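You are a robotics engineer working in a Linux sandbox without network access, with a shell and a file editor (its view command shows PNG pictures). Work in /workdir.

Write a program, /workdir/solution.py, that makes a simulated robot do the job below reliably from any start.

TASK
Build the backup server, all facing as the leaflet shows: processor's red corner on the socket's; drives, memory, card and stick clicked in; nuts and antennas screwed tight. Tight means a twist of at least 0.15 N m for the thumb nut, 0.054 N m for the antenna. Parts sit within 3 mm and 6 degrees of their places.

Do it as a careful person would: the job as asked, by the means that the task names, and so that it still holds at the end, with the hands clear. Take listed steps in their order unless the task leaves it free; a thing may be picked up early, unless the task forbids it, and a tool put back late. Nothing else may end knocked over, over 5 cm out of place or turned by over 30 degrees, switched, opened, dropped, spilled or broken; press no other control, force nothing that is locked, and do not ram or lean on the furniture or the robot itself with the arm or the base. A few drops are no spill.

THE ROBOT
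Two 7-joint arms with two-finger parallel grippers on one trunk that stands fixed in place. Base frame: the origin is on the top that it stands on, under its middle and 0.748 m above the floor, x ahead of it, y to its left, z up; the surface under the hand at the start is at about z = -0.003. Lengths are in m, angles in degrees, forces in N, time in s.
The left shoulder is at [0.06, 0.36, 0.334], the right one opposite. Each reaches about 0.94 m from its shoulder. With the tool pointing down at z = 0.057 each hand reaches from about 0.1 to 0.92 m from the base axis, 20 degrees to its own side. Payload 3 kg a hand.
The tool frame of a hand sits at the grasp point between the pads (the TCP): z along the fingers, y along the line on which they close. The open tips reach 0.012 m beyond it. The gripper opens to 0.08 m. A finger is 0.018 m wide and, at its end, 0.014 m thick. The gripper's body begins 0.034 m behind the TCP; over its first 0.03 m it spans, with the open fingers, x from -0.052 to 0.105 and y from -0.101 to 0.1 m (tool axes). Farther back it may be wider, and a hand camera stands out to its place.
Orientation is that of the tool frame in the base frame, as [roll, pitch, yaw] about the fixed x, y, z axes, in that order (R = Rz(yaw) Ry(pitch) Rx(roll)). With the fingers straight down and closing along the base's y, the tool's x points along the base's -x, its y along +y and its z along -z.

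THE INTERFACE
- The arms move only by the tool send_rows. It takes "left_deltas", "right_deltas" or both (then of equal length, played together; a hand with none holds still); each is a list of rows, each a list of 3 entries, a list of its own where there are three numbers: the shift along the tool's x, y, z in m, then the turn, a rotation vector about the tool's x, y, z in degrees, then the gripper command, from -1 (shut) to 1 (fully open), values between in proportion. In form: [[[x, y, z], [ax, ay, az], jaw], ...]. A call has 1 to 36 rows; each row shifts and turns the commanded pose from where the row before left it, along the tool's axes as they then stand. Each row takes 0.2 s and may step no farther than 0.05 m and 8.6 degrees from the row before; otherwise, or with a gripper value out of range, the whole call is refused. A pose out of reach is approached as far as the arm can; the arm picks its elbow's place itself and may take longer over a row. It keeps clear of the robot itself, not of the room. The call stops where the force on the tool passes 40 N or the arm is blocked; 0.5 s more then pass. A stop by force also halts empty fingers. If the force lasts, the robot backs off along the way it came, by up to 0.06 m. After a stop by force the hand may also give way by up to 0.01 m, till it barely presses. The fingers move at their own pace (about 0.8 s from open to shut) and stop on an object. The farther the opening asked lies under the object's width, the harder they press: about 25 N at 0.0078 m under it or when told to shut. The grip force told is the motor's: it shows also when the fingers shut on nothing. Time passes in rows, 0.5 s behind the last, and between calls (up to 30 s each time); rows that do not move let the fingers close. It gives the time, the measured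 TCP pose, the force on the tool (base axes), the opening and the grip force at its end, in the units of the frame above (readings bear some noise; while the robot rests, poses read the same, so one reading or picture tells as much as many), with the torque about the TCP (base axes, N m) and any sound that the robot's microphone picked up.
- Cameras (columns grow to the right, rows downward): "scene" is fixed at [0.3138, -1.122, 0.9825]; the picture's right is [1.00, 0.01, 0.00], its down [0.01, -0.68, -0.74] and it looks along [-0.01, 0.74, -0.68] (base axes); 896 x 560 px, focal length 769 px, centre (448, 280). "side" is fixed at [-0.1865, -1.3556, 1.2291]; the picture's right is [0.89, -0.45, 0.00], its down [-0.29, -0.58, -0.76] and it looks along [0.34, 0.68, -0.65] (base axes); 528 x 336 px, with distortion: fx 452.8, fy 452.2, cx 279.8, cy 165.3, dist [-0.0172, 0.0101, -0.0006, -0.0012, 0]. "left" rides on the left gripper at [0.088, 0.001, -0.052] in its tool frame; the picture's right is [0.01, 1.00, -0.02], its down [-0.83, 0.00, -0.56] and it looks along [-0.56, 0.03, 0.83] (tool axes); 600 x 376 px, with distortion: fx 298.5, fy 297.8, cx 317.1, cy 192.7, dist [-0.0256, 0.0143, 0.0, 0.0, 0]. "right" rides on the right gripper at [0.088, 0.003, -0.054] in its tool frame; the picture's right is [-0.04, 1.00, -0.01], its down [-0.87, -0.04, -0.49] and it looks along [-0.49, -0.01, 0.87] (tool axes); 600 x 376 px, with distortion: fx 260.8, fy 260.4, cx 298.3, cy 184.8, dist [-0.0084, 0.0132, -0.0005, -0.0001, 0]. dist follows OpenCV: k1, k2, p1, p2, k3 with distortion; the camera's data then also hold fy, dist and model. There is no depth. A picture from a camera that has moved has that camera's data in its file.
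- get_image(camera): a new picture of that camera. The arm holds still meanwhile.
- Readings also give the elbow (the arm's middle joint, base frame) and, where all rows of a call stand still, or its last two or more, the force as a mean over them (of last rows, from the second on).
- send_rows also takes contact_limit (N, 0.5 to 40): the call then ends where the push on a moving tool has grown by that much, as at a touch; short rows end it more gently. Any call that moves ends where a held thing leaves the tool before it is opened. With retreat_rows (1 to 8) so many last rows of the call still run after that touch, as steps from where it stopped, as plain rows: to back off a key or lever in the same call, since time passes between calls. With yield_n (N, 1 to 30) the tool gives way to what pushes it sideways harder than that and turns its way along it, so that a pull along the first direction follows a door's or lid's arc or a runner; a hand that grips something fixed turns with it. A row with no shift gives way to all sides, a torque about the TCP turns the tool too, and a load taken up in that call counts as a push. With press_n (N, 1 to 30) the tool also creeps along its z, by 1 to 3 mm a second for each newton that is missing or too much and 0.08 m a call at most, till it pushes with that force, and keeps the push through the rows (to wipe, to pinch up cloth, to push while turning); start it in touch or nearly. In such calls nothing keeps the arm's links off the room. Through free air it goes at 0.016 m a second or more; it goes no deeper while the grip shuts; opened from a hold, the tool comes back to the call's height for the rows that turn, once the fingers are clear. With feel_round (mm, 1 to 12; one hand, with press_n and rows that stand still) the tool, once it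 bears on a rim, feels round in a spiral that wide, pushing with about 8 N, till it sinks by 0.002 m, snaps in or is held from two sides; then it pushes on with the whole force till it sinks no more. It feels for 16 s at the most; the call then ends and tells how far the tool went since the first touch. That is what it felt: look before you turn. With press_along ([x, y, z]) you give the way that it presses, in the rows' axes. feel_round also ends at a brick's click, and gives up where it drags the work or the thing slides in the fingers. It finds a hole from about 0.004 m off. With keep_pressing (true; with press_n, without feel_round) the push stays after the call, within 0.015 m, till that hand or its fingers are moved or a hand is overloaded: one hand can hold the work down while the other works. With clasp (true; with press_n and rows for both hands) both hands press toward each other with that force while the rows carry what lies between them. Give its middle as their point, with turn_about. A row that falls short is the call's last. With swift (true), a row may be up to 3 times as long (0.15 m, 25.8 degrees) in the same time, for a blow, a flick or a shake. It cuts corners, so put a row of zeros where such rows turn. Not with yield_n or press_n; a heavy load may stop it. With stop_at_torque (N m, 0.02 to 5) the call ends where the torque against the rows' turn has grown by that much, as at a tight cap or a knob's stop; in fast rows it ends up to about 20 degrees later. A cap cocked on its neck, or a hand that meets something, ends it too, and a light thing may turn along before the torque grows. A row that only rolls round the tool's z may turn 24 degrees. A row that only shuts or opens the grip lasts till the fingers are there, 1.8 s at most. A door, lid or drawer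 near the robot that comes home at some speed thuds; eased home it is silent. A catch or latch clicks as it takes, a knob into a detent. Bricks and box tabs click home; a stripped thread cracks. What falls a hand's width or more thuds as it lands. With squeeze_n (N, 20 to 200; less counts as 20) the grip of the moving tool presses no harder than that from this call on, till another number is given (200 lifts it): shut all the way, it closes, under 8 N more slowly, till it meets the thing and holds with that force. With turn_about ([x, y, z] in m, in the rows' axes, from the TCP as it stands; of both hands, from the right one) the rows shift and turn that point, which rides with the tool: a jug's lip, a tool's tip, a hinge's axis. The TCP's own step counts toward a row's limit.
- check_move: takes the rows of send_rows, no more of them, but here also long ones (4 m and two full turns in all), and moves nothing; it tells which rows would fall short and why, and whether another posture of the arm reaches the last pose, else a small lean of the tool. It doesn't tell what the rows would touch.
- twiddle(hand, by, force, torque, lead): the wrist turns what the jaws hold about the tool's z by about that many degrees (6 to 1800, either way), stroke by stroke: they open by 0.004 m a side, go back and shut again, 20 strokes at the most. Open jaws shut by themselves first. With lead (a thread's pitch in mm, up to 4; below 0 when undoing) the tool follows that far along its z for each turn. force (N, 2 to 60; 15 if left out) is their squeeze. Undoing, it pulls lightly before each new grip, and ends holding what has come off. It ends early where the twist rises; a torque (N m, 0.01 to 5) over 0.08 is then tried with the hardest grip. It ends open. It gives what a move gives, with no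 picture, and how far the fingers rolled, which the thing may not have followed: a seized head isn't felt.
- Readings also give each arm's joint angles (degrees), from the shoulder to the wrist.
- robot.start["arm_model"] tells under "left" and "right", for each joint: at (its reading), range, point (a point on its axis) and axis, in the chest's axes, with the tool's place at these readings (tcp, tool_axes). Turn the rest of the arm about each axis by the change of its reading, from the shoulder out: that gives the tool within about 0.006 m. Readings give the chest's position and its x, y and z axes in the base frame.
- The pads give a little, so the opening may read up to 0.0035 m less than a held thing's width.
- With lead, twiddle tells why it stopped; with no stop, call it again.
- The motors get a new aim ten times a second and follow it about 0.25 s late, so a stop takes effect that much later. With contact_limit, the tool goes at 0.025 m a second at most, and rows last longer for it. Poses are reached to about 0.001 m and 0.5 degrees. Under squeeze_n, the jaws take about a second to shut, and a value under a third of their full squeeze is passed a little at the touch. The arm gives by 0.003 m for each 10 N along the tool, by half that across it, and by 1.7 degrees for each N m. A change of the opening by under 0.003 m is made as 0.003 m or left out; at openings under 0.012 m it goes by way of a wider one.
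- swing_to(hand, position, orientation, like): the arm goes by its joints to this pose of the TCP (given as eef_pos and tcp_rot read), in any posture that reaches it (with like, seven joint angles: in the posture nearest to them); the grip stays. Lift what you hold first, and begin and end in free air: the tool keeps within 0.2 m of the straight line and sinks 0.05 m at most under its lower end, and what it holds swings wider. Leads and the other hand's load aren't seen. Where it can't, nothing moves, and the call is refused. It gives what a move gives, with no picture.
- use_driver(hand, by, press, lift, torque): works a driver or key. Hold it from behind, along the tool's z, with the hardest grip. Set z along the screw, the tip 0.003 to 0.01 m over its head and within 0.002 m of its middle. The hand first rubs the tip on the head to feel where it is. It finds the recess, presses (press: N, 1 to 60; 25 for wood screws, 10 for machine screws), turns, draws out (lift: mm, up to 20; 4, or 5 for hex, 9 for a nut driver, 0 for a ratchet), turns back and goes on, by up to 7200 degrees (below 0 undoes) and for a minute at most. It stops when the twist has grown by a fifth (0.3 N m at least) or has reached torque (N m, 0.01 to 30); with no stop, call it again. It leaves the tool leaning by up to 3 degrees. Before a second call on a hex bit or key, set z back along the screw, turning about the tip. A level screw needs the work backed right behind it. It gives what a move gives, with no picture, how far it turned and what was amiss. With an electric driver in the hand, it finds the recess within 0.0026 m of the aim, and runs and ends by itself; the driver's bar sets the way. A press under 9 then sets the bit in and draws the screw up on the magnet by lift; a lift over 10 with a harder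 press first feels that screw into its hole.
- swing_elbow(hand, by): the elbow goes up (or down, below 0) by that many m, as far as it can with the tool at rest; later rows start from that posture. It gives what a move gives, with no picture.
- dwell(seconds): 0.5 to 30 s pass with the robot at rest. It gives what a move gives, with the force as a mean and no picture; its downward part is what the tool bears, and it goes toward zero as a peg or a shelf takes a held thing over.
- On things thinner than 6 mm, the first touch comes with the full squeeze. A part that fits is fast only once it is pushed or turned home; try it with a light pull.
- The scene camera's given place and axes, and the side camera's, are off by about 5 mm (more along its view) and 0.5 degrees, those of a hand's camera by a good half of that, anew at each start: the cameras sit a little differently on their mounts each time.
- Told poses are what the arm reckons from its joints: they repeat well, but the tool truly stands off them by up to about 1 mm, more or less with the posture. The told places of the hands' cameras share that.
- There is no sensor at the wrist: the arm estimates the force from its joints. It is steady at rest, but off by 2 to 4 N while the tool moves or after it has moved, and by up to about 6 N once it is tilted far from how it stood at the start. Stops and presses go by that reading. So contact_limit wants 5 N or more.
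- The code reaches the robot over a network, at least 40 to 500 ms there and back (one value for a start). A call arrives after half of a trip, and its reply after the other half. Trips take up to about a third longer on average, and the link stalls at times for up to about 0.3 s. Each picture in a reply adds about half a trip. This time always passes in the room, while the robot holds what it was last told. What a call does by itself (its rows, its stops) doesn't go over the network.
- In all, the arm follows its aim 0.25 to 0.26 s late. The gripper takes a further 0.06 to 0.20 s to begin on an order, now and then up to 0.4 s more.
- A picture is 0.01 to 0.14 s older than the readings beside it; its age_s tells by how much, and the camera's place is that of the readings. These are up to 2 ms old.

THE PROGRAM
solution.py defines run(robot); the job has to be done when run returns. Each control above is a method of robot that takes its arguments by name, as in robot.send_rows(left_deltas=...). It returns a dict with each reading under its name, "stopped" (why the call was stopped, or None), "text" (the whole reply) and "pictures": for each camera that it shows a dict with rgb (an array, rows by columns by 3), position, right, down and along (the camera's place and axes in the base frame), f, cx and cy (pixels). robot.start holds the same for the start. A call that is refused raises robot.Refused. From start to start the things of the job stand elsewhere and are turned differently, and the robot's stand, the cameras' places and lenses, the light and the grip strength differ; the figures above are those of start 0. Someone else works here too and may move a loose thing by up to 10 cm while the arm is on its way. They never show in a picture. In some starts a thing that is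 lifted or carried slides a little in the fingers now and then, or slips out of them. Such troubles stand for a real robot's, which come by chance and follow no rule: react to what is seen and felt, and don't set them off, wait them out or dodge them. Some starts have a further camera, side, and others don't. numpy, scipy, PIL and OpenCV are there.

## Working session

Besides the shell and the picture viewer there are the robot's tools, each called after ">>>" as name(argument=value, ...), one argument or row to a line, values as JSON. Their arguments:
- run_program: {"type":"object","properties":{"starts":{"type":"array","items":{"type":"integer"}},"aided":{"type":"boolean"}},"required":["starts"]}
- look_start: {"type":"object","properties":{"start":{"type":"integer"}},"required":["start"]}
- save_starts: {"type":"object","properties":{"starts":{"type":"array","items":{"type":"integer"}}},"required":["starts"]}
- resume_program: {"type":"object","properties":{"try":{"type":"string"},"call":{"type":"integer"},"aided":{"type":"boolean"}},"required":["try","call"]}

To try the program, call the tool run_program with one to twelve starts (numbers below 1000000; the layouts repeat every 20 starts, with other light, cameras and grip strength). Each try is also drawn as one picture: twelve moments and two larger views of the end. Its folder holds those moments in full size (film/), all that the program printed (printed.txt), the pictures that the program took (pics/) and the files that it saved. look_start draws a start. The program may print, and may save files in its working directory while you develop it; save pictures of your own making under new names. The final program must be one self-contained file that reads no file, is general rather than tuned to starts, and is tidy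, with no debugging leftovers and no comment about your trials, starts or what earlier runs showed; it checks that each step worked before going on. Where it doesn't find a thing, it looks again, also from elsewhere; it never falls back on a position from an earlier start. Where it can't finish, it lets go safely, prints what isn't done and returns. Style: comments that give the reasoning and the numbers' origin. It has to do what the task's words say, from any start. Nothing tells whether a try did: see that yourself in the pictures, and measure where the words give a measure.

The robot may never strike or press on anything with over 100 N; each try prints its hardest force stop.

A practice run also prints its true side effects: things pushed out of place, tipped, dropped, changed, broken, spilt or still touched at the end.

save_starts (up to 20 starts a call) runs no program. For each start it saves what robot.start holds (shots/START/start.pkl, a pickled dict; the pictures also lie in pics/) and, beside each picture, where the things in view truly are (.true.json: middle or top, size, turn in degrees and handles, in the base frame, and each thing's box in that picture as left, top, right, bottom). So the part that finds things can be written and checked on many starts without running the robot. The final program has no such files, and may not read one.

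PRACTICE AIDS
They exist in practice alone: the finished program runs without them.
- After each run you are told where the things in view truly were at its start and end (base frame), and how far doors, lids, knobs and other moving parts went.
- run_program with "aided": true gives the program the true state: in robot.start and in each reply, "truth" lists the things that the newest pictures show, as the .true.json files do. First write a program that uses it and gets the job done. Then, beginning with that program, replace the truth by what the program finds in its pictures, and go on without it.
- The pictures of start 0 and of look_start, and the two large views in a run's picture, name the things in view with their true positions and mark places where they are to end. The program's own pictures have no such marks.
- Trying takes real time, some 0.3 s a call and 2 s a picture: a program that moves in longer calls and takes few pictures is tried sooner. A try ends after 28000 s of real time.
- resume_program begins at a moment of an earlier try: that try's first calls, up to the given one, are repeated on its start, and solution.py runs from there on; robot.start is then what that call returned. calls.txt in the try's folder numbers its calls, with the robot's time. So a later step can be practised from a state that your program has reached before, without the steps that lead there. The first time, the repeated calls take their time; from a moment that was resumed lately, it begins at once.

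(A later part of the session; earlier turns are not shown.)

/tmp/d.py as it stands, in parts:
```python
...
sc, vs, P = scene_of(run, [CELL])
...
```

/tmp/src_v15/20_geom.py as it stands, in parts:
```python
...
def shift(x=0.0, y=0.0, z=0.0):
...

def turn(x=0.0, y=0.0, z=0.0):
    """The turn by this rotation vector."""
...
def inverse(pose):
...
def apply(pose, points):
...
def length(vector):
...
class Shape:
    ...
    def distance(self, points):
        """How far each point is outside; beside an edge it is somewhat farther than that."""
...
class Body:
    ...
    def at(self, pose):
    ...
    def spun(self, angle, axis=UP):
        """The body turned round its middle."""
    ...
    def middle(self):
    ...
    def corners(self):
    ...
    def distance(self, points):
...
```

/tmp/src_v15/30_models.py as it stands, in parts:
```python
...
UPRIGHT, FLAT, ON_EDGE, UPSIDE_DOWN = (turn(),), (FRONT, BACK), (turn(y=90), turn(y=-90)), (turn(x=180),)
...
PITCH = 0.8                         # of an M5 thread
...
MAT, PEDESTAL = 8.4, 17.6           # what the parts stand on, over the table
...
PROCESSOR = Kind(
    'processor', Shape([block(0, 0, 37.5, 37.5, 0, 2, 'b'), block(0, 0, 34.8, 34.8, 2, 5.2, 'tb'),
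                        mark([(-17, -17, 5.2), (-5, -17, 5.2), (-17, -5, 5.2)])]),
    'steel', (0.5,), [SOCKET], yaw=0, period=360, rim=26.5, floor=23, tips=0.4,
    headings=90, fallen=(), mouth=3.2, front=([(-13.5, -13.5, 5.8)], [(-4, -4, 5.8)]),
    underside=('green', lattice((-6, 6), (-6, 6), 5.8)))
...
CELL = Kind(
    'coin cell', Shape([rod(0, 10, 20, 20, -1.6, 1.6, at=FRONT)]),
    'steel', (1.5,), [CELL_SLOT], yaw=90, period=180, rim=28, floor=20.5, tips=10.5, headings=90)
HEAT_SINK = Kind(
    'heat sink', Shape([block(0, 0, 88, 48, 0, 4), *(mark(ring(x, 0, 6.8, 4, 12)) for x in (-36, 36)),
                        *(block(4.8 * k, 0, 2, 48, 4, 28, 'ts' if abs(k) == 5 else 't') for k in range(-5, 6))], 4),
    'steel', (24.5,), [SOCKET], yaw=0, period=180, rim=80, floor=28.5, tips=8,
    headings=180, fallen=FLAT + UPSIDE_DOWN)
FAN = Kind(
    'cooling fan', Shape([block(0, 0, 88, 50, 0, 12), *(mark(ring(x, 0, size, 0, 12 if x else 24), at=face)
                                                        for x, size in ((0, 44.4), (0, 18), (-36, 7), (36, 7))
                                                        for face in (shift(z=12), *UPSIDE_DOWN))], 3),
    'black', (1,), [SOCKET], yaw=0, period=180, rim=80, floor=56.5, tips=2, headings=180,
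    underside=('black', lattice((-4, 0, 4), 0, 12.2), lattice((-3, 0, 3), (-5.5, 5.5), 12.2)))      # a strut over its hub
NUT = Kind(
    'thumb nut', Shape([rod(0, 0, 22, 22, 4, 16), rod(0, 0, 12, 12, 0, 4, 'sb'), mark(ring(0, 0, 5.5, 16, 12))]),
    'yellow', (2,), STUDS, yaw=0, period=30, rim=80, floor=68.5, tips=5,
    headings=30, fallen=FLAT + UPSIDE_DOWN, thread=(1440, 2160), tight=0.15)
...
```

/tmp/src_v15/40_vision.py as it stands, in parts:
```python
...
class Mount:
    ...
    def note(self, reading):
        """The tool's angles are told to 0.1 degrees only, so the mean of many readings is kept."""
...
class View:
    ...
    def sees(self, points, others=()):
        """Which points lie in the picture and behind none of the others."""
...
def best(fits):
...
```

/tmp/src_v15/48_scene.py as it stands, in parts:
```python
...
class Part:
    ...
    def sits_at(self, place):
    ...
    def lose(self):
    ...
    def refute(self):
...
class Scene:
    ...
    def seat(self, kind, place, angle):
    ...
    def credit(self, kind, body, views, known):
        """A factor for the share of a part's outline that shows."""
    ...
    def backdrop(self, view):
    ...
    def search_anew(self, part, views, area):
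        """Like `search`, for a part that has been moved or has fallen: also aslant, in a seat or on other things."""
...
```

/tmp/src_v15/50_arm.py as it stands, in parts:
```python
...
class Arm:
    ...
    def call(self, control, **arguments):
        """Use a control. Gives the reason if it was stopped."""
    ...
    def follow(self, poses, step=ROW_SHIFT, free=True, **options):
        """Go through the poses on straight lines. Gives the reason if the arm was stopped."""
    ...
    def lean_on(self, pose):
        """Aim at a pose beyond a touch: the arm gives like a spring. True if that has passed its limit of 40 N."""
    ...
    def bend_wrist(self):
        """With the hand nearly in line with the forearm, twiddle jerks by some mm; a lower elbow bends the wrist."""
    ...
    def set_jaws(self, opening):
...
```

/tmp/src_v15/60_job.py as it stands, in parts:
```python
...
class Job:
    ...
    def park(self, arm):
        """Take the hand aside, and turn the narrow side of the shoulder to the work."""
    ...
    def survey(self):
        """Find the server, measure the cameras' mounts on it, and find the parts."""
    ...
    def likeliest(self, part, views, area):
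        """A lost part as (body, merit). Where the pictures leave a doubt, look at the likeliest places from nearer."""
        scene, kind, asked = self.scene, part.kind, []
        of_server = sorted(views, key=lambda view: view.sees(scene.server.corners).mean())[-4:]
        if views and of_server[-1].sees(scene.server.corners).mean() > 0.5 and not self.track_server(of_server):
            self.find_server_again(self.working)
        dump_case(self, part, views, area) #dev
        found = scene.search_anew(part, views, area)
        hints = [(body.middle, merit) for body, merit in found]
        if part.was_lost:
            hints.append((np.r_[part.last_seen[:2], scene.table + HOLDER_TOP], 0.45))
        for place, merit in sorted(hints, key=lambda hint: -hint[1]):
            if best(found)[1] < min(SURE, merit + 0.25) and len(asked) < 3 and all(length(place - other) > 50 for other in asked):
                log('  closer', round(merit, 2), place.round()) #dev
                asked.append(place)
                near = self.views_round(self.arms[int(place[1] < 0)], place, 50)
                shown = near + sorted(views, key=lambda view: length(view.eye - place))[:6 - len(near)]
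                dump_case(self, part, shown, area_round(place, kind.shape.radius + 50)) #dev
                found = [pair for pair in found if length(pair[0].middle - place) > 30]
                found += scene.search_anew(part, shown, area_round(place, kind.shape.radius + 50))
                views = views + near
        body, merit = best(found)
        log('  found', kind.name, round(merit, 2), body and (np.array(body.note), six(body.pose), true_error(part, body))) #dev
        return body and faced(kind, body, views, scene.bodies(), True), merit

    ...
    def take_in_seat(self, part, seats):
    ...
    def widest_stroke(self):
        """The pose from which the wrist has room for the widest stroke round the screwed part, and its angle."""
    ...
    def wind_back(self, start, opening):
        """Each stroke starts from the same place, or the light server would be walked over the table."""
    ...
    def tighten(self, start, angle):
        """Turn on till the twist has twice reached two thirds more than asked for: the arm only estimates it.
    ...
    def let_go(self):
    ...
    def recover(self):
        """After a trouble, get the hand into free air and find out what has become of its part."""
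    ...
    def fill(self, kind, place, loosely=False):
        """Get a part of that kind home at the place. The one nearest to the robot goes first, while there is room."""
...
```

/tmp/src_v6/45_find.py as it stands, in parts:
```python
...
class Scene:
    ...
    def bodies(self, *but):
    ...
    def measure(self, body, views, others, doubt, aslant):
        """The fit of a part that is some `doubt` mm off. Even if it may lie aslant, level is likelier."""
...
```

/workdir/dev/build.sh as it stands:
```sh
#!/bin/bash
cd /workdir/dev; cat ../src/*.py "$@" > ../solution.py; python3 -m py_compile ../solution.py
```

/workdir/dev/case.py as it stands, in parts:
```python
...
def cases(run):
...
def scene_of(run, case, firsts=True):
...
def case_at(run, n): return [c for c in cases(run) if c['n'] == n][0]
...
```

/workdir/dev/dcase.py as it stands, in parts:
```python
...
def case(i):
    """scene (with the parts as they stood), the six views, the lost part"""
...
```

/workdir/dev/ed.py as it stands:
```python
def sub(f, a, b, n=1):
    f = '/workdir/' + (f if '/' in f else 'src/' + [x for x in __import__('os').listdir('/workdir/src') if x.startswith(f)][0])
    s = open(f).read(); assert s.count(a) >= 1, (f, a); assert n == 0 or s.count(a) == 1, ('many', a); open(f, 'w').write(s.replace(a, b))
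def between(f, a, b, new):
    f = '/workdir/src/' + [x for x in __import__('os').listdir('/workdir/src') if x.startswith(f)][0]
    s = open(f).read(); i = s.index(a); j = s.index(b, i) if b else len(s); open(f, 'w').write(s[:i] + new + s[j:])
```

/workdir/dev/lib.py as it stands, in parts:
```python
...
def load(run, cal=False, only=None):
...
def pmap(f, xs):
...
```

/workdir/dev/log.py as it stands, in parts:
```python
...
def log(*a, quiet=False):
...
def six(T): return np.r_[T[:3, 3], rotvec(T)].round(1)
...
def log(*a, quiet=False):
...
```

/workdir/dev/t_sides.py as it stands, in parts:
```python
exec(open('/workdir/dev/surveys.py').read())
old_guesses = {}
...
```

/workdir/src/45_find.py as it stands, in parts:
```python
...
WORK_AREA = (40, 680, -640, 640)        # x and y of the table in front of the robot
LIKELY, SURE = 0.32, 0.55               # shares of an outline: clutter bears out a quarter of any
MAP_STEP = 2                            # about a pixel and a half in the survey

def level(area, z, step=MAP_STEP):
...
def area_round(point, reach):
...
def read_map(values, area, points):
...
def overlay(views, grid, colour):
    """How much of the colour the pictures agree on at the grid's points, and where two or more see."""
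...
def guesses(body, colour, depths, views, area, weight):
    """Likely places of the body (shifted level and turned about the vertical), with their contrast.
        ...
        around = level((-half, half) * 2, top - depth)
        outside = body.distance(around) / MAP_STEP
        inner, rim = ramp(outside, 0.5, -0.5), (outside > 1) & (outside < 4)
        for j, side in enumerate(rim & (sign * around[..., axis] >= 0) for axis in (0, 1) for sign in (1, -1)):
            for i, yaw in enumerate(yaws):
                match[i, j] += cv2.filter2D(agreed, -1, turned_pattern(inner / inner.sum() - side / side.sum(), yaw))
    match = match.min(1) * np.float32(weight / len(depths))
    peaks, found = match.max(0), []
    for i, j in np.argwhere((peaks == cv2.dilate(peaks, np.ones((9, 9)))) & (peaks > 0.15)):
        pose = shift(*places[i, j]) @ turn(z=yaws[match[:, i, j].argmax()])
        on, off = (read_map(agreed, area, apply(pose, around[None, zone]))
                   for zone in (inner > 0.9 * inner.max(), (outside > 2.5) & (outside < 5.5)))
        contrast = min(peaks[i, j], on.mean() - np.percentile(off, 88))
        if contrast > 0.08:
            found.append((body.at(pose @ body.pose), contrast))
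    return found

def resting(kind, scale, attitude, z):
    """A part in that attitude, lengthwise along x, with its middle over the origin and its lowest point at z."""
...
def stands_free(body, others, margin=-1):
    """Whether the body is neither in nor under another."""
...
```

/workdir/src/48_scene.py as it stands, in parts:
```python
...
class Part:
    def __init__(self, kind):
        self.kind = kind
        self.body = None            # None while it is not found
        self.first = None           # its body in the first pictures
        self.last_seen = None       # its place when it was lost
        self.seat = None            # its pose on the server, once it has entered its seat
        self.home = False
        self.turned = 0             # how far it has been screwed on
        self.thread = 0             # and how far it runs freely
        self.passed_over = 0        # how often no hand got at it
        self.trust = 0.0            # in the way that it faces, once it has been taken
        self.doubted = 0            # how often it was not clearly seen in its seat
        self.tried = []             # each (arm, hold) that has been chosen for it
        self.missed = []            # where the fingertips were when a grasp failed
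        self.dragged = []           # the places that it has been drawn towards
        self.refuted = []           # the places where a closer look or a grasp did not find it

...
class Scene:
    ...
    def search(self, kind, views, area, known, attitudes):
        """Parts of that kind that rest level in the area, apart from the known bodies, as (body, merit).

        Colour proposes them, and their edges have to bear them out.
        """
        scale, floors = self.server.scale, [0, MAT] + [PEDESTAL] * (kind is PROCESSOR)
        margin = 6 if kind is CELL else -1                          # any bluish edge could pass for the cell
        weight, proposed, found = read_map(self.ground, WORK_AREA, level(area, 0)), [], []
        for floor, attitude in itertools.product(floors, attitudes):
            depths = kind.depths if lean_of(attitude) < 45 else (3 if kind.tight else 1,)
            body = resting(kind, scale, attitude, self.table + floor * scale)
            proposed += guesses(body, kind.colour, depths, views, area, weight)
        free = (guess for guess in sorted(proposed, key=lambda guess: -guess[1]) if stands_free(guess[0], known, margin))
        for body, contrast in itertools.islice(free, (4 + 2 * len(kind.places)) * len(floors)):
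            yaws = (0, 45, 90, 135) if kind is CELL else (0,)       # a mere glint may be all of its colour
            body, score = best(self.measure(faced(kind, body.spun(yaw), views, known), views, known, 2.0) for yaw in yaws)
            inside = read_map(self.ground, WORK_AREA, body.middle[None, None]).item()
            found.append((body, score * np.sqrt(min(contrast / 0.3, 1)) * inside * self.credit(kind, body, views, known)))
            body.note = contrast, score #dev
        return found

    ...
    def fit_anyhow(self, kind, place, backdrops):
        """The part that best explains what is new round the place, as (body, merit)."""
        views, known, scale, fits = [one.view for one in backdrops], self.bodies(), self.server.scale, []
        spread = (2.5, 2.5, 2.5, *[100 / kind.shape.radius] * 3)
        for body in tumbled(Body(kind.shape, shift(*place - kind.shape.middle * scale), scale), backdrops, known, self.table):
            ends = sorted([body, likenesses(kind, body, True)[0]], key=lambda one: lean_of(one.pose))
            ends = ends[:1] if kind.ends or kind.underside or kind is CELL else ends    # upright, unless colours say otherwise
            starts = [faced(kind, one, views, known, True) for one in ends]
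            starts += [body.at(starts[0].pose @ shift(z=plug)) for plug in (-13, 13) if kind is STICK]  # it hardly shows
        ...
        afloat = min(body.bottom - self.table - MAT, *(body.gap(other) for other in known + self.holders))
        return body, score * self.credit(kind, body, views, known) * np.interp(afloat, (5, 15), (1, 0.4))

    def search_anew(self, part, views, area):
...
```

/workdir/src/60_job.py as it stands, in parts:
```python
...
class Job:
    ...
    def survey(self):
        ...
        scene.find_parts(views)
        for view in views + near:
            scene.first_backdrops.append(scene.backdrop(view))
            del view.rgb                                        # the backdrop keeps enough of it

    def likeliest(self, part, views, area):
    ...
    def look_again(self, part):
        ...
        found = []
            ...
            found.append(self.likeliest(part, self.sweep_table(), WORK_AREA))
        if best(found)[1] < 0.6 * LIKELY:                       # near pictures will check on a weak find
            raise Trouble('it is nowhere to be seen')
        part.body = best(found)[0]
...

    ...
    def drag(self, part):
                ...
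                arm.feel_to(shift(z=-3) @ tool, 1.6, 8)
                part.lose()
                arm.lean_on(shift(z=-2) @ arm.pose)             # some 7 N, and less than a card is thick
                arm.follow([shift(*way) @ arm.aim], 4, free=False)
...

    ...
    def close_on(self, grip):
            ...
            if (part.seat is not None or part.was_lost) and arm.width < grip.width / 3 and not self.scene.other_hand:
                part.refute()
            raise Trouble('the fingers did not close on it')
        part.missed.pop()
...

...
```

View /workdir/v/a.png

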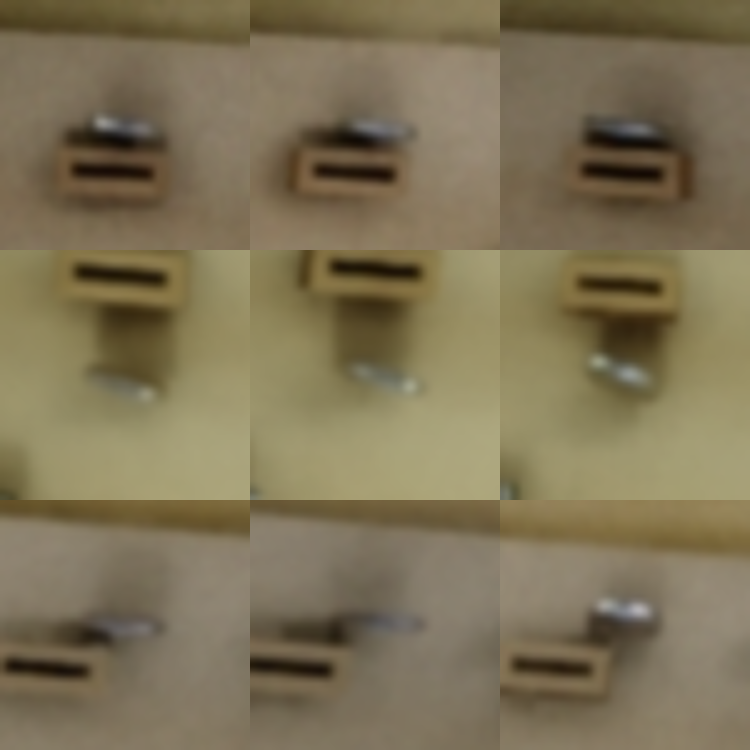

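```bash
cd /workdir && cp /tmp/src_v15/45_find.py src/45_find.py && python3 - <<'E'
exec(open('/workdir/dev/ed.py').read())
between('45', "        pose = shift(*places[i, j]) @ turn(z=yaws[match", "    return found\n\n\ndef resting", '''        near, tried = np.s_[max(i - 2, 0):i + 3, max(j - 2, 0):j + 3], []
        for yaw, matches in zip(yaws, match):
            if matches[near].max() > 0.7 * peaks[i, j]:         # a dark thing beside it may favour a wrong turn
                pose = shift(*places[near].reshape(-1, 3)[matches[near].argmax()]) @ turn(z=yaw)
                on, off = (read_map(agreed, area, apply(pose, around[None, zone]))
                           for zone in (inner > 0.9 * inner.max(), (outside > 2.5) & (outside < 5.5)))
                tried.append((body.at(pose @ body.pose), min(matches[near].max(), on.mean() - np.percentile(off, 88))))
        if best(tried)[1] > 0.04:
            found.append(best(tried))
''')
E
sed -n 70,105p src/45_find.py; cat > /tmp/g.py <<'E'
import pickle, numpy as np
R = pickle.load(open('/tmp/sides_cell.pk', 'rb'))
for r, o in R:
    a, b = o['old', 'coin cell'], o['new', 'coin cell']
    if a[0] and (min(a[0] + b[0]) < .42 or b[1] > a[1] + .04 and b[1] > .28 or abs(a[0][0] - b[0][0]) > .08): print(r, np.round(a[0], 2), round(a[1], 2), '|', np.round(b[0], 2), round(b[1], 2))
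E
python3 dev/t_sides.py cell 1; python3 /tmp/g.py
```

```text
                          for x, y in MEMORY_SLOTS for dx in range(-30, 31, 10) for dy in (-4, 4)])
    for mount in {view.mount for view in views}:
        colours = [view.rgb[view.index(view.pixels(spots[view.sees(spots, [server])]))]
                   for view in views if view.mount is mount]
        mount.white = np.median(np.vstack(colours + [mount.white]), axis=0)


def find_ground(views, server):
    """A map of the work area: 1 on table and mats, 0 on the trays, the leaflet and the robot.

    Table and mats are pale and warm. Patches of that under 20 mm do not count, and holes in it under
    140 mm are what stands there. It fades out at its border, where a tray's rim could pass for a part.
    """
    grid = level(WORK_AREA, server.pose[2, 3] + MAT / 2)
    warm, seen = overlay(views, grid, 'warm')
    usual = np.median(warm[seen])
    bare = seen & (warm > min(0.35 * usual, 0.25)) & (warm < usual + 1.3) | (Body(TRAY, server.pose, 1.1).distance(grid) < 10)
    small, large = (cv2.getStructuringElement(cv2.MORPH_ELLIPSE, (size // MAP_STEP + 1,) * 2) for size in (20, 140))
    _, patches = cv2.connectedComponents(cv2.morphologyEx(np.uint8(bare), cv2.MORPH_OPEN, small))
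    wide = (patches > 0) & (np.bincount(patches.flat)[patches] * MAP_STEP ** 2 > 120 ** 2)
    ground = cv2.morphologyEx(np.pad(np.uint8(wide), 40), cv2.MORPH_CLOSE, large)
    return ramp(cv2.distanceTransform(ground, cv2.DIST_L2, 3)[40:-40, 40:-40] * MAP_STEP, 5, 30)


def guesses(body, colour, depths, views, area, weight):
    """Likely places of the body (shifted level and turned about the vertical), with their contrast.

    A point on the body has its colour from all sides; a point in the air beside it only from some.
    So the pictures are laid over each other in planes some `depths` under its top, and these maps
    are searched for its cross-sections. They have to stand out to both sides, as no mere edge does.
    """
    top, reach = body.corners[:, 2].max(), length(body.corners[:, :2]).max()
    places, half = level(area, 0), MAP_STEP * int(reach / MAP_STEP + 6)
    yaws = np.arange(0, 180, np.degrees(1.5 * MAP_STEP / reach))
    match = np.zeros((len(yaws), 2, *places.shape[:2]), np.float32)
    for depth in depths:
107 [np.float64(2.2), np.float64(2.9)]
coin cell old [0.   0.   0.32 0.38 0.39 0.39 0.4  0.41] [0.42 0.42 0.43]
coin cell new [0.   0.38 0.4  0.41 0.43 0.43 0.44 0.45] [0.42 0.42 0.43]
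051_start306 [0.48] 0.33 | [0.58] 0.33
051_start303 [0] 0.16 | [0.57] 0.16
044_start211 [0.4] 0.32 | [0.4] 0.32
042_start211 [0.38] 0.33 | [0.38] 0.33
041_start211 [0.41] 0.32 | [0.41] 0.32
040_start192 [0.39] 0.15 | [0.43] 0.18
039_start172 [0.39] 0.31 | [0.55] 0.31
038_start143 [0.32] 0 | [0.55] 0.14
035_start133 [0.63] 0.26 | [0.63] 0.3
033_start83 [0.52] 0.21 | [0.63] 0.21
033_start81 [0] 0.15 | [0] 0.15
```

```bash
cd /workdir && python3 /tmp/e.py 033_start81 | cut -c1-120 | awk 'NR<=20 || /left|right|array/' | head -40; grep -m1 "found coin" runs/033_start81/log.txt
```

```text
27.634901430041094 28.636567674405807 1.0317450715020546 74.0
[[-0.9 -1.  -0.9 -0.8 -0.7 -0.7 -0.7 -0.7 -0.6 -0.7 -0.6 -0.6 -0.5 -0.4 -0.4]
 [-1.  -1.  -0.9 -0.9 -0.8 -0.7 -0.7 -0.7 -0.7 -0.7 -0.6 -0.6 -0.5 -0.5 -0.4]
 [-1.  -1.  -0.9 -0.9 -0.8 -0.7 -0.6 -0.6 -0.7 -0.7 -0.6 -0.6 -0.5 -0.5 -0.4]
 [-0.9 -1.  -0.9 -0.9 -0.8 -0.7 -0.5 -0.5 -0.7 -0.7 -0.7 -0.6 -0.5 -0.5 -0.4]
 [-1.  -1.  -1.  -0.9 -0.9 -0.6 -0.4 -0.4 -0.6 -0.7 -0.7 -0.7 -0.6 -0.5 -0.4]
 [-1.  -1.  -1.  -0.9 -0.9 -0.7 -0.4 -0.4 -0.5 -0.6 -0.7 -0.7 -0.6 -0.5 -0.4]
 [-1.  -1.  -1.  -0.9 -0.9 -0.8 -0.5 -0.4 -0.4 -0.5 -0.6 -0.7 -0.6 -0.5 -0.4]
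 [-0.9 -0.9 -1.  -1.  -0.9 -0.8 -0.6 -0.5 -0.4 -0.4 -0.5 -0.6 -0.6 -0.5 -0.5]
 [-0.9 -0.9 -0.9 -0.9 -0.9 -0.8 -0.7 -0.5 -0.4 -0.4 -0.5 -0.6 -0.6 -0.6 -0.5]
 [-0.9 -0.9 -0.9 -0.9 -0.9 -0.8 -0.8 -0.6 -0.4 -0.3 -0.4 -0.5 -0.6 -0.5 -0.5]
 [-0.9 -0.9 -0.9 -0.9 -0.9 -0.9 -0.8 -0.8 -0.4 -0.3 -0.4 -0.5 -0.5 -0.5 -0.5]
 [-0.9 -0.9 -0.9 -0.9 -0.9 -0.9 -0.9 -0.8 -0.6 -0.4 -0.4 -0.4 -0.5 -0.5 -0.5]
 [-0.9 -0.9 -0.9 -0.9 -0.9 -0.8 -0.8 -0.8 -0.8 -0.5 -0.4 -0.4 -0.4 -0.5 -0.5]
 [-0.8 -0.8 -0.8 -0.8 -0.8 -0.8 -0.8 -0.8 -0.8 -0.6 -0.5 -0.4 -0.4 -0.5 -0.4]
 [-0.8 -0.7 -0.8 -0.8 -0.8 -0.8 -0.8 -0.7 -0.7 -0.7 -0.6 -0.5 -0.5 -0.5 -0.4]]
[[1.]]
43
[552. 610.  18.] 0.17 True 255 []
[ 214. -472.   18.] 0.17 True 14 []
[(array([253., 221.,  18.]), np.float32(0.07))]
[(array([254., 222.,  18.]), np.float32(0.07))]
left [228. 442. 340.] [[-0.42 -0.23]]
left [369. 443. 365.] [[-0.24 -0.24]]
left [488. 442. 419.] [[-0.23 -0.26]]
left [488. 272. 420.] [[-0.25 -0.28]]
left [368. 273. 366.] [[-0.2  -0.22]]
left [229. 272. 339.] [[-0.2 -0.2]]
left [229. 103. 340.] [[-0.17 -0.15]]
left [369. 103. 365.] [[-0.11 -0.11]]
left [488. 103. 420.] [[-0.16 -0.17]]
right [ 235. -103.  345.] [[-0.4  -0.36]]
right [ 375. -103.  369.] [[-0.3 -0.3]]
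right [ 497. -102.  424.] [[-0.31 -0.32]]
100   found coin cell 0.41 0 (array([0.42, 0.41]), array([281.7, 352.1,   8. ,   0. ,   0. , -69.1]), '[111.6 -75.5  -0.3] y-37 t0')
```

```bash
cd /workdir && grep -n -A12 "def distance" src/20_geom.py && cat dev/case.py | head -60
```

```text
152:    def distance(self, points):
153-        """How far each point is outside; beside an edge it is somewhat farther than that."""
154-        outside = points @ self.planes[:, :3].T - self.planes[:, 3]
155-        return np.maximum.reduceat(outside, self.first, axis=-1).min(-1)
156-
157-    def cover(self, points, eye):
158-        """For each point, the share of its way to the eye after which the last piece is left behind: 0 if it shows."""
159-        outside = points @ self.planes[:, :3].T - self.planes[:, 3]
160-        closing = outside - (self.planes[:, :3] @ eye - self.planes[:, 3])
161-        crossing = outside / np.where(np.abs(closing) < 1e-9, 1e-9, closing)
162-        enters = np.maximum.reduceat(np.where(closing > -1e-9, crossing, 0), self.first, axis=1)
163-        leaves = np.minimum.reduceat(np.where(closing > -1e-9, 1, crossing), self.first, axis=1).clip(0, 1)
164-        return (leaves * (enters < leaves)).max(1)
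--
204:    def distance(self, points):
205-        return self.shape.distance(self.local(points)) * self.scale
206-
207-    def gap(self, other):
208-        """The free room between two bodies; beyond 30 mm only roughly."""
209-        rough = length(self.middle - other.middle) - self.shape.radius * self.scale - other.shape.radius * other.scale
210-        if rough > 30:
211-            return rough
212-        return min(a.distance(b.world(b.shape.frame)).min() for a, b in ((self, other), (other, self)))
exec(open('/workdir/dev/lib.py').read())
def cases(run):
    f = open('/workdir/runs/%s/cases.pk' % run, 'rb'); out = []
    while True:
        try: out.append(pickle.load(f))
        except Exception: break
    return out
def scene_of(run, case, firsts=True):
    d = '/workdir/runs/' + run
    views, mounts, _ = load(d, True, set(case['pics']) | set(case['first_pics']))
    W = pickle.load(open(d + '/cal.pk', 'rb'))[3]
    for h in W: mounts[h].white = W[h]
    by = {v.n: v for v in views}
    st = records(d)[0][2]
    sc = Scene([1000 * (np.array(st['chest position']) + st['arm_model'][h]['point'][0]) for h in ('left', 'right')])
    sc.first_server = load.server; S = load.server.scale; sc.server = load.server.at(case['server']); sc.table = load.server.pose[2, 3]
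    sc.fixed.append(Body(LEAFLET, case['fixed']))
    fv = [by[n] for n in case['first_pics']]
    sc.first_views = fv
    sc.ground = find_ground([v for v in fv][:18], sc.first_server)
    if len(case['parts']) < len(sc.parts): sc.parts = [p for p in sc.parts if p.kind is not PROCESSOR]
    for p, (first, body, seat, last, home) in zip(sc.parts, case['parts']):
        B = lambda P: None if P is None else Body(p.kind.shape, P, S)
        p.first, p.body, p.seat, p.last_seen, p.home = B(first), B(body), seat, last, home
        if p.first and p.kind not in (HEAT_SINK, FAN, NUT) and lean_of(p.first.pose) < 20: sc.holders.append(holder_of(p.first))
    if firsts:
        now = [(p.body, p.seat) for p in sc.parts]; srv = sc.server
        for p in sc.parts: p.body = p.first
        sc.server = sc.first_server
        sc.first_backdrops = [sc.backdrop(v) for v in fv]
        sc.server = srv
        for p, (b, s) in zip(sc.parts, now): p.body = b
    return sc, sc.parts[case['part']], [by[n] for n in case['pics']]
def mosaic(views, z, area=WORK_AREA, step=2):
    g = level(area, z, step); tot = 0; cnt = 0; L = []
    for v in views:
        at = v.index(v.pixels(g)); ok = v.valid[at]
        L.append(np.where(ok[..., None], v.rgb[at], np.nan))
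    import warnings; warnings.simplefilter('ignore')
    return np.nan_to_num(np.nanmedian(L, axis=0))
def truth_of(sc, part, views):
    out = []
    for v in views:
        for t in v.truth or []:
            c = np.array(t['centre']) * 1e3 if 'centre' in t else None
            if t['name'] == part.kind.name and all(length(p.body.middle - c) > 8 for p in sc.parts if p.kind is part.kind and p.body) and all(length(c - o[0]) > 5 for o in out): out.append((c, t['tilt'], t['yaw']))
    return out

def case_at(run, n): return [c for c in cases(run) if c['n'] == n][0]
def news_img(b):
    im = np.dstack([(b.news * 127 + 128).clip(0, 255)] * 3).astype(np.uint8); im[~b.known] = (90, 0, 0)
    return cv2.resize(im, None, fx=2, fy=2, interpolation=cv2.INTER_NEAREST)
def crop_at(im, v, p, size=50, sc=3):
    return cv2.resize(cv2.getRectSubPix(im, (size, size), tuple(np.clip(v.pixels(p), 0, [599, 375]))), None, fx=sc, fy=sc, interpolation=cv2.INTER_CUBIC)[::-1, ::-1]
```

```bash
cd /workdir && python3 - <<'E'
exec(open('/workdir/dev/ed.py').read())
sub('45', "(peaks > 0.15)):", "(peaks > 0.12)):")
sub('48', """        return body, score * self.credit(kind, body, views, known) * np.interp(afloat, (5, 15), (1, 0.4))
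""", """        sunk = any(holder.distance(body.middle) < -2 for holder in self.holders)    # an emptied slot is new, too
        return body, score * self.credit(kind, body, views, known) * (0.5 if sunk else np.interp(afloat, (5, 15), (1, 0.4)))
""")
sub('48', "# the places where a closer look or a grasp did not find it", "# where a closer look or a grasp did not find it, or it was drawn away")
sub('60', """                part.lose()
                arm.lean_on(""", """                part.refute()
                arm.lean_on(""")
E
cat > /tmp/h.py <<'E'
exec(open('/workdir/dev/case.py').read())
run = '051_start303'
def one(n):
    c = case_at(run, n); sc, part, views = scene_of(run, c)
    return n, [(round(float(m), 2), int(np.floor(b.note[0])), b.middle.round().astype(int).tolist()) for b, m in sorted(sc.search_anew(part, views, c['area']), key=lambda p: -p[1])[:5]]
for r in pmap(one, [c['n'] for c in cases(run) if 328 < c['n'] < 640]): print(*r)
E
python3 /tmp/h.py; python3 /tmp/d.py 033_start81 | head -4; (time python3 dev/t_sides.py all 3) > /tmp/sides_all.txt 2>&1 &
```

```text
385 [(0.42, 0, [222, 244, 9]), (0.35, 0, [280, 334, 0]), (0.29, -1, [311, -11, 17]), (0.19, -1, [296, -49, 50]), (0.17, 0, [605, 591, 9])]
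397 [(0.37, 0, [279, 359, 0]), (0.34, 0, [280, 330, 0]), (0.31, -1, [372, 326, 9]), (0.15, -1, [282, 347, 24]), (0.13, -1, [360, 322, 9])]
416 [(0.22, -1, [312, -17, 50]), (0.2, -1, [257, -24, 44]), (0.2, -1, [257, -24, 44]), (0.2, -1, [240, 15, 33]), (0.2, -1, [258, 6, 33])]
422 [(0.18, -1, [246, -419, 1]), (0.14, -2, [265, -110, 19]), (0.04, 0, [280, -452, 0]), (0.04, 0, [280, -452, 0]), (0.04, 0, [217, -452, 0])]
609 [(0.31, -1, [239, -313, 17]), (0.21, -1, [244, -427, 1]), (0.16, -1, [294, -306, 9]), (0.14, 0, [403, -237, -8]), (0.14, 0, [403, -238, -8])]
616 [(0.21, -1, [244, -418, 3]), (0.12, -2, [265, -109, 17]), (0.07, 0, [305, -460, 0]), (0.07, 0, [277, -460, 0]), (0.05, 0, [256, -469, 1])]
628 [(0.22, -1, [340, -307, 86]), (0.17, -1, [250, -305, 9]), (0.14, -1, [247, -309, 9]), (0.14, -1, [294, -304, 9]), (0.1, -2, [265, -109, 17])]
634 [(0.18, -1, [250, -305, 9]), (0.11, -1, [250, -289, 9]), (0.11, -1, [250, -288, 9]), (0.08, -1, [293, -296, 9]), (0.08, -2, [265, -109, 20])]
[array([251.  , 221.  ,  17.32])] -0.664992356252544
0.15 [0.15 0.21] [505. 564.  18.] 85
0.15 [0.15 0.21] [ 204. -480.   10.] 129
0.14 [0.19 0.17] [ 230. -478.   10.] 104
```

```bash
cd /workdir && cat > /tmp/i.py <<'E'
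exec(open('/workdir/dev/surveys.py').read())
src = open('/workdir/src/45_find.py').read()
exec(src.replace("if best(tried)[1] > 0.04:\n            found.append(best(tried))", "if 1:\n            found.append((*max(tried, key=lambda t: t[1]), peaks[i, j]))"))
for run in sys.argv[1:]:
    sc, vs, P = scene_of('/workdir/runs/' + run, [CELL])
    b = [b for k, b in P if k is CELL][0]; w = read_map(sc.ground, WORK_AREA, level(WORK_AREA, 0))
    G = [g for fl in (0, MAT) for g in guesses(resting(CELL, b.scale, UPRIGHT[0], sc.table + fl * b.scale), 'steel', (1.5,), vs, WORK_AREA, w) if stands_free(g[0], sc.bodies(), 6)]
    print(run, len(G), b.middle)
    for g, c, p in sorted(G, key=lambda g: -g[1])[:16]:
        body, score = best(sc.measure(g.spun(y), vs, sc.bodies(), 2.0) for y in (0, 45, 90, 135))
        print('  ', g.middle.round(), round(c, 2), round(p, 2), round(score, 2), '*' * int(length(body.middle - b.middle) < 4))
E
python3 /tmp/i.py 033_start81 040_start192; grep -n -A4 "^def best" src/20_geom.py
```

```text
033_start81 96 [251.   221.    17.32]
   [ 230. -476.   10.] 0.19 0.26 0.17 
   [610. 560.  10.] 0.18 0.24 0.19 
   [552. 610.  18.] 0.17 0.21 0.18 
   [ 214. -472.   18.] 0.17 0.17 0.14 
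   [ 216. -248.   10.] 0.17 0.17 0.16 
   [504. 560.  18.] 0.15 0.16 0.21 
   [ 308. -248.   10.] 0.15 0.18 0.13 
   [554. 610.  10.] 0.15 0.2 0.13 
   [ 210. -476.   10.] 0.15 0.18 0.21 
   [ 304. -474.   10.] 0.14 0.23 0.13 
   [ 214. -392.   10.] 0.12 0.18 0.12 
   [210. 584.  18.] 0.11 0.14 0.16 
   [ 410. -330.   10.] 0.11 0.16 0.17 
   [554. 536.  10.] 0.11 0.14 0.05 
   [ 308. -468.   18.] 0.1 0.2 0.06 
   [626. 536.  10.] 0.1 0.16 0.04 
040_start192 60 [248.   420.    18.35]
   [246. 420.  18.] 0.18 0.28 0.55 *
   [ 468. -618.   18.] 0.15 0.15 0.16 
   [572. 340.  18.] 0.14 0.16 0.39 
   [202. -70.  10.] 0.13 0.13 0.16 
   [ 368. -608.   10.] 0.13 0.13 0.22 
   [296. -80.  10.] 0.13 0.14 0.14 
   [300. -78.  18.] 0.13 0.13 0.19 
   [ 194. -204.   18.] 0.12 0.14 0.1 
   [206. -70.  18.] 0.11 0.15 0.21 
   [ 194. -300.   10.] 0.1 0.17 0.19 
   [ 274. -294.   18.] 0.09 0.13 0.12 
   [ 452. -268.   18.] 0.08 0.17 0.21 
   [ 236. -302.   18.] 0.08 0.12 0.12 
   [ 458. -264.   10.] 0.08 0.17 0.16 
   [332. 538.  10.] 0.08 0.2 0.36 
   [ 474. -158.   10.] 0.08 0.19 0.16 
```

```bash
cd /workdir && sed -i 's/for g, c, p in sorted(G, key=lambda g: -g\[1\])\[:16\]:/for k, (g, c, p) in enumerate(sorted(G, key=lambda g: -g[1])):/; s/        print(.  ., g.middle/        if score > .33: print("  ", k, g.middle/' /tmp/i.py && time python3 /tmp/i.py 033_start81 040_start192 042_start211 051_start309; grep -n -A4 "def best(" src/*.py; cat /tmp/sides_all.txt
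```

```text
033_start81 96 [251.   221.    17.32]
   38 [254. 222.  18.] 0.07 0.16 0.34 *
040_start192 60 [248.   420.    18.35]
   0 [246. 420.  18.] 0.18 0.28 0.55 *
   2 [572. 340.  18.] 0.14 0.16 0.39 
   14 [332. 538.  10.] 0.08 0.2 0.36 
   26 [324. 470.  10.] 0.05 0.15 0.53 
   29 [264. 472.  10.] 0.04 0.19 0.53 
   33 [282. 546.  10.] 0.03 0.22 0.34 
042_start211 66 [158.   160.    12.36]
   0 [158. 160.  13.] 0.46 0.46 0.38 *
   2 [140. 244.   5.] 0.18 0.18 0.43 
   3 [156. 158.   5.] 0.17 0.22 0.37 
   14 [142. 246.  13.] 0.12 0.12 0.4 
051_start309 108 [265.   309.    13.34]
   1 [ 526. -112.    4.] 0.3 0.34 0.38 
   4 [264. 310.  13.] 0.21 0.27 0.53 *
   5 [ 524. -122.   13.] 0.18 0.24 0.33 
   7 [ 526. -100.   13.] 0.14 0.2 0.35 
   42 [328. 374.   4.] 0.03 0.17 0.51 
   79 [ 158. -280.   13.] -0.01 0.16 0.38 
   87 [332. 402.   4.] -0.04 0.14 0.54 
   93 [582. 240.   4.] -0.07 0.14 0.35 
   107 [576. 246.   4.] -0.12 0.15 0.34 
src/40_vision.py:186:def best(fits):
src/40_vision.py-187-    return max(fits, key=lambda pair: pair[1], default=(None, 0.0))
src/40_vision.py-188-
src/40_vision.py-189-
src/40_vision.py-190-def fit(body, views, ways, others=(), tries=60):
real	1m53.821s
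user	1m14.849s
sys	0m0.338s
```

```bash
cd /workdir && cat > /tmp/j.py <<'E'
exec(open('/workdir/dev/surveys.py').read())
sc, vs, P = scene_of('/workdir/runs/033_start81', [CELL])
b = [b for k, b in P if k is CELL][0]
print({v.hand: v.mount.white for v in vs})
ag, seen = overlay(vs, level(area_round(b.middle, 94), b.corners[:, 2].max() - 1.5, 1), 'steel')
v = min([v for v in vs if v.sees(b.corners).all()], key=lambda v: length(v.eye - b.middle))
A = cv2.resize(np.uint8(np.clip((ag + 1) * 220, 0, 255)).T, (376, 376)); 
cv2.imwrite('/workdir/v/a.png', np.hstack([np.uint8(v.rgb[:, :, ::-1]), np.dstack([A] * 3)]))
E
python3 /tmp/j.py
```

```text
{'left': array([71.67, 73.82, 62.41]), 'right': array([159.57, 153.57, 135.1 ])}
```

View /workdir/v/a.png

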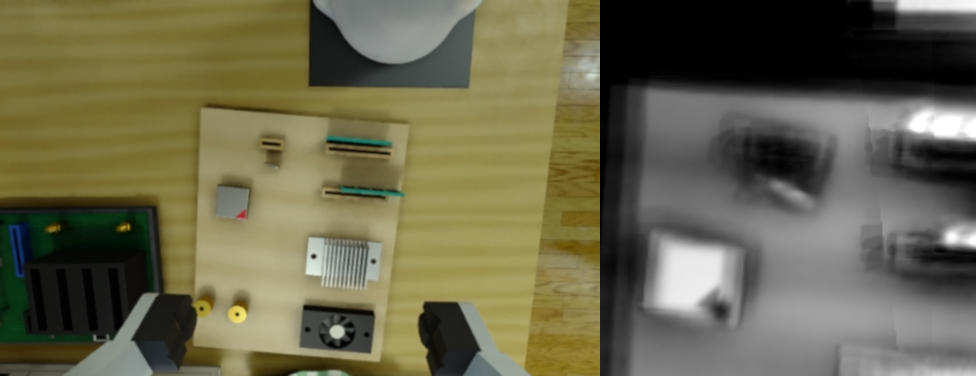

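```bash
cd /workdir && sleep 420; cat /tmp/sides_all.txt
```

```text
(no output)
```

```bash
cd /workdir && python3 - <<'E'
exec(open('/workdir/dev/ed.py').read())
sub('48', """        for body, contrast in itertools.islice(free, (4 + 2 * len(kind.places)) * len(floors)):
""", """        for body, contrast in itertools.islice(free, 70):
            if len(found) >= (4 + 2 * len(kind.places)) * len(floors) and (kind is not CELL or best(found)[1] > LIKELY):
                break                                               # only the cell may be hardly bluer than its mat
""")
sub('60', """        for view in views + near:
            scene.first_backdrops.append(scene.backdrop(view))
            del view.rgb                                        # the backdrop keeps enough of it
""", """        scene.first_backdrops = [scene.backdrop(view) for view in views + near]
        for part in scene.parts:
            if part.body is None:                               # best now, before emptied holders add to the clutter
                body, merit = self.likeliest(part, views, WORK_AREA)
                part.body = body if merit > WEAK else None
        for view in views + near:
            del view.rgb                                        # the backdrop keeps enough of it
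""")
sub('60', "        if best(found)[1] < 0.6 * LIKELY:                       # near pictures will check on a weak find\n", "        if best(found)[1] < WEAK:\n")
sub('45', "MAP_STEP = 2  ", "WEAK = 0.6 * LIKELY                     # enough if there is nothing better: near pictures will check on it\nMAP_STEP = 2  ")
E
python3 /tmp/d.py 033_start81; cat /tmp/sides_all.txt
```

```text
[array([251.  , 221.  ,  17.32])] -0.664992356252544
0.16 [0.07 0.34] [251. 220.  18.] -127
0.15 [0.15 0.21] [505. 564.  18.] 85
0.15 [0.15 0.21] [ 204. -480.   10.] 129
0.14 [0.19 0.17] [ 230. -478.   10.] 104
0.13 [0.18 0.19] [610. 565.  10.] 78

0.16 [0.13 0.24] [ 360. -248.    1.] -113
0.15 [0.13 0.23] [ 360. -248.    1.] 149
0.15 [0.14 0.22] [ 206. -478.    9.] -91
0.15 [0.14 0.21] [ 206. -478.    9.] 90
0.14 [0.12 0.22] [ 203. -482.    1.] -86
```

```bash
cd /workdir && python3 - <<'E'
exec(open('/workdir/dev/ed.py').read())
sub('60', """            if best(found)[1] < min(SURE, merit + 0.25) and len(asked) < 3 and all(length(place - other) > 50 for other in asked):
""", """            if best(found)[1] > min(SURE, merit + 0.25) or len(asked) == (3 if part.was_lost else 8):
                break
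            if all(length(place - other) > 50 for other in asked):
""")
E
grep -n -A28 "def likeliest" src/60_job.py | tail -20; sleep 300; cat /tmp/sides_all.txt
```

```text
173-        if part.was_lost:
174-            hints.append((np.r_[part.last_seen[:2], scene.table + HOLDER_TOP], 0.45))
175-        for place, merit in sorted(hints, key=lambda hint: -hint[1]):
176-            if best(found)[1] > min(SURE, merit + 0.25) or len(asked) == (3 if part.was_lost else 8):
177-                break
178-            if all(length(place - other) > 50 for other in asked):
179-                log('  closer', round(merit, 2), place.round()) #dev
180-                asked.append(place)
181-                near = self.views_round(self.arms[int(place[1] < 0)], place, 50)
182-                shown = near + sorted(views, key=lambda view: length(view.eye - place))[:6 - len(near)]
183-                dump_case(self, part, shown, area_round(place, kind.shape.radius + 50)) #dev
184-                found = [pair for pair in found if length(pair[0].middle - place) > 30]
185-                found += scene.search_anew(part, shown, area_round(place, kind.shape.radius + 50))
186-                views = views + near
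187-        body, merit = best(found)
188-        log('  found', kind.name, round(merit, 2), body and (np.array(body.note), six(body.pose), true_error(part, body))) #dev
189-        return body and faced(kind, body, views, scene.bodies(), True), merit
190-
191-    def look_again(self, part):
192-        """Look for a part round the place where it was last, and then over the whole table."""
```

```bash
cd /workdir && cat > dev/exp_tw.py <<'E'

def build_(job):
    for arm in job.arms:
        arm.follow([shift(z=max(340 - arm.aim[2, 3], 0)) @ arm.aim])
    for arm in sorted(job.arms, key=lambda arm: -arm.side * arm.aim[1, 3]):
        job.park(arm)
    job.survey(); scene = job.scene
    near, far = sorted(NUT.places, key=lambda p: apply(scene.server.pose, np.r_[p, 0])[0])
    for kind in (PROCESSOR, HEAT_SINK, FAN): job.fill(kind, kind.places[0])
    job.fill(NUT, far, True); job.fill(NUT, near, True)
    part = [p for p in scene.parts if p.kind is NUT and p.sits_at(near)][0]
    seats = [scene.seat(NUT, near, a) for a in range(0, 360, 30)]
    rnd = np.random.default_rng(1)
    for rounds in range(7):
        try:
            job.take_in_seat(part, seats); arm = job.grip.arm
            start, angle = job.widest_stroke(); tight = rounds >= 4
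            if rounds == 4: job.tighten(start, angle)
            for k in range(12 if tight else 24):
                variant = 'AB'[k % 2] if tight else 'ABC'[k % 3]
                off = rnd.choice([-1.2, 0, 1.2]), rnd.choice([-2, -1, 0, 1, 2])
                job.wind_back(start @ shift(*off), job.grip.width + 9); arm.bend_wrist(); before, j = arm.pose, np.round(arm.joints).astype(int)
                s1 = s2 = None
                if variant != 'A':
                    arm.opening = 0; s1 = arm.follow([arm.aim], free=False)
                mid, f = arm.pose, arm.force
                if not s1:
                    if variant == 'C': s2 = arm.follow([arm.aim @ turn(z=6)] * 6, free=False)
                    else: s2 = arm.call('twiddle', hand=arm.name, by=40 if tight else 6, force=60, lead=PITCH, torque=0.25)
                log('X', int(tight), variant, *off, j, six(inverse(before) @ mid)[:3], f, six(inverse(before) @ arm.pose)[:3], round(arm.width, 1), '|', (s1 or '')[-120:-75], '|', (s2 or '')[:48])
                arm.set_jaws(job.grip.width + 9) if 'force on' in (s1 or s2 or '') else None
            job.let_go()
        except Trouble as t:
            log('TROUBLE', t); job.recover()
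Job.build = build_
E
bash dev/build.sh rec.py log.py exp_tw.py; sleep 200; cat /tmp/sides_all.txt; pgrep -f t_sides | wc -l
```

```text
36 [np.float64(24.6), np.float64(31.6)]
cooling fan old [0.55 0.61 0.63 0.64 0.64 0.66 0.68 0.69] [0.28 0.3  0.33]
cooling fan new [0.55 0.61 0.63 0.64 0.64 0.66 0.68 0.69] [0.3  0.33 0.36]
heat sink old [0.57 0.65 0.66 0.66 0.67 0.69 0.69 0.69] [0.12 0.15 0.17]
heat sink new [0.57 0.65 0.66 0.66 0.67 0.69 0.69 0.7 ] [0.13 0.15 0.17]
memory module old [0.41 0.43 0.43 0.44 0.46 0.46 0.47 0.48] [0.11 0.14 0.16]
memory module new [0.41 0.43 0.43 0.44 0.46 0.46 0.47 0.48] [0.2  0.2  0.21]
hard drive old [0.43 0.44 0.46 0.47 0.48 0.48 0.48 0.48] [0.25 0.26 0.27]
hard drive new [0.44 0.44 0.46 0.47 0.48 0.48 0.48 0.48] [0.26 0.26 0.29]
network card old [0.4  0.41 0.42 0.43 0.44 0.45 0.46 0.47] [0.25 0.26 0.28]
network card new [0.4  0.41 0.42 0.43 0.44 0.45 0.46 0.47] [0.29 0.3  0.31]
boot stick old [0.45 0.48 0.48 0.49 0.49 0.49 0.5  0.5 ] [0.21 0.23 0.31]
boot stick new [0.45 0.48 0.48 0.49 0.49 0.49 0.5  0.5 ] [0.27 0.31 0.33]
antenna old [0.52 0.54 0.54 0.56 0.58 0.58 0.59 0.59] [0.69 0.69 0.7 ]
antenna new [0.54 0.54 0.56 0.57 0.58 0.58 0.59 0.59] [0.69 0.69 0.7 ]
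processor old [0.43 0.51 0.53 0.53 0.54 0.54 0.56 0.57] [0.24 0.27 0.37]
processor new [0.18 0.18 0.2  0.2  0.32 0.4  0.51 0.53] [0.24 0.3  0.35]
thumb nut old [0.5  0.52 0.53 0.54 0.55 0.55 0.56 0.56] [0.18 0.21 0.38]
thumb nut new [0.5  0.52 0.53 0.54 0.55 0.55 0.56 0.56] [0.23 0.23 0.38]
coin cell old [0.38 0.39 0.39 0.47 0.48 0.48 0.48 0.51] [0.36 0.41 0.42]
coin cell new [0.38 0.43 0.47 0.48 0.48 0.49 0.51 0.51] [0.4  0.41 0.42]

real	17m21.161s
user	31m9.559s
sys	0m59.080s
0
```

```bash
cd /workdir && python3 - <<'E'
exec(open('/workdir/dev/ed.py').read())
between('45', "    peaks, found = match.max(0), []", "    return found\n\n\ndef resting", '''    peaks, found = match.max(0), []
    # The cell is faint, and so small that a dark holder beside it can make a wrong turn match best.
    least, share = (0.04, 0.7) if body.shape is CELL.shape else (0.08, 1)
    for i, j in np.argwhere((peaks == cv2.dilate(peaks, np.ones((9, 9)))) & (peaks > least + 0.07)):
        near, tried = np.s_[max(i - 2, 0):i + 3, max(j - 2, 0):j + 3], []
        for yaw, matches in zip(yaws, match):
            if matches[near].max() >= share * peaks[i, j]:
                pose = shift(*places[near].reshape(-1, 3)[matches[near].argmax()]) @ turn(z=yaw)
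                on, off = (read_map(agreed, area, apply(pose, around[None, zone]))
                           for zone in (inner > 0.9 * inner.max(), (outside > 2.5) & (outside < 5.5)))
                tried.append((body.at(pose @ body.pose), min(matches[near].max(), on.mean() - np.percentile(off, 88))))
        if best(tried)[1] > least:
            found.append(best(tried))
''')
E
python3 dev/t_sides.py processor 9; python3 /tmp/d.py 051_start303 | head -3; python3 /tmp/d.py 033_start81 | head -3; bash dev/build.sh rec.py log.py exp_tw.py
```

```text
12 [np.float64(4.1), np.float64(4.2)]
processor old [0.53 0.54 0.57 0.58 0.58 0.61 0.62 0.63] [0.24 0.27 0.37]
processor new [0.53 0.54 0.57 0.58 0.58 0.61 0.62 0.63] [0.24 0.27 0.37]
[array([221.  , 245.  ,   8.64])] -9.117846199569353
0.57 [0.25 0.62] [222. 244.   9.] 85
0.16 [0.1  0.28] [606. 591.   9.] -106
[array([251.  , 221.  ,  17.32])] -0.664992356252544
0.16 [0.07 0.34] [251. 220.  18.] -127
0.15 [0.15 0.21] [505. 564.  18.] 85
```

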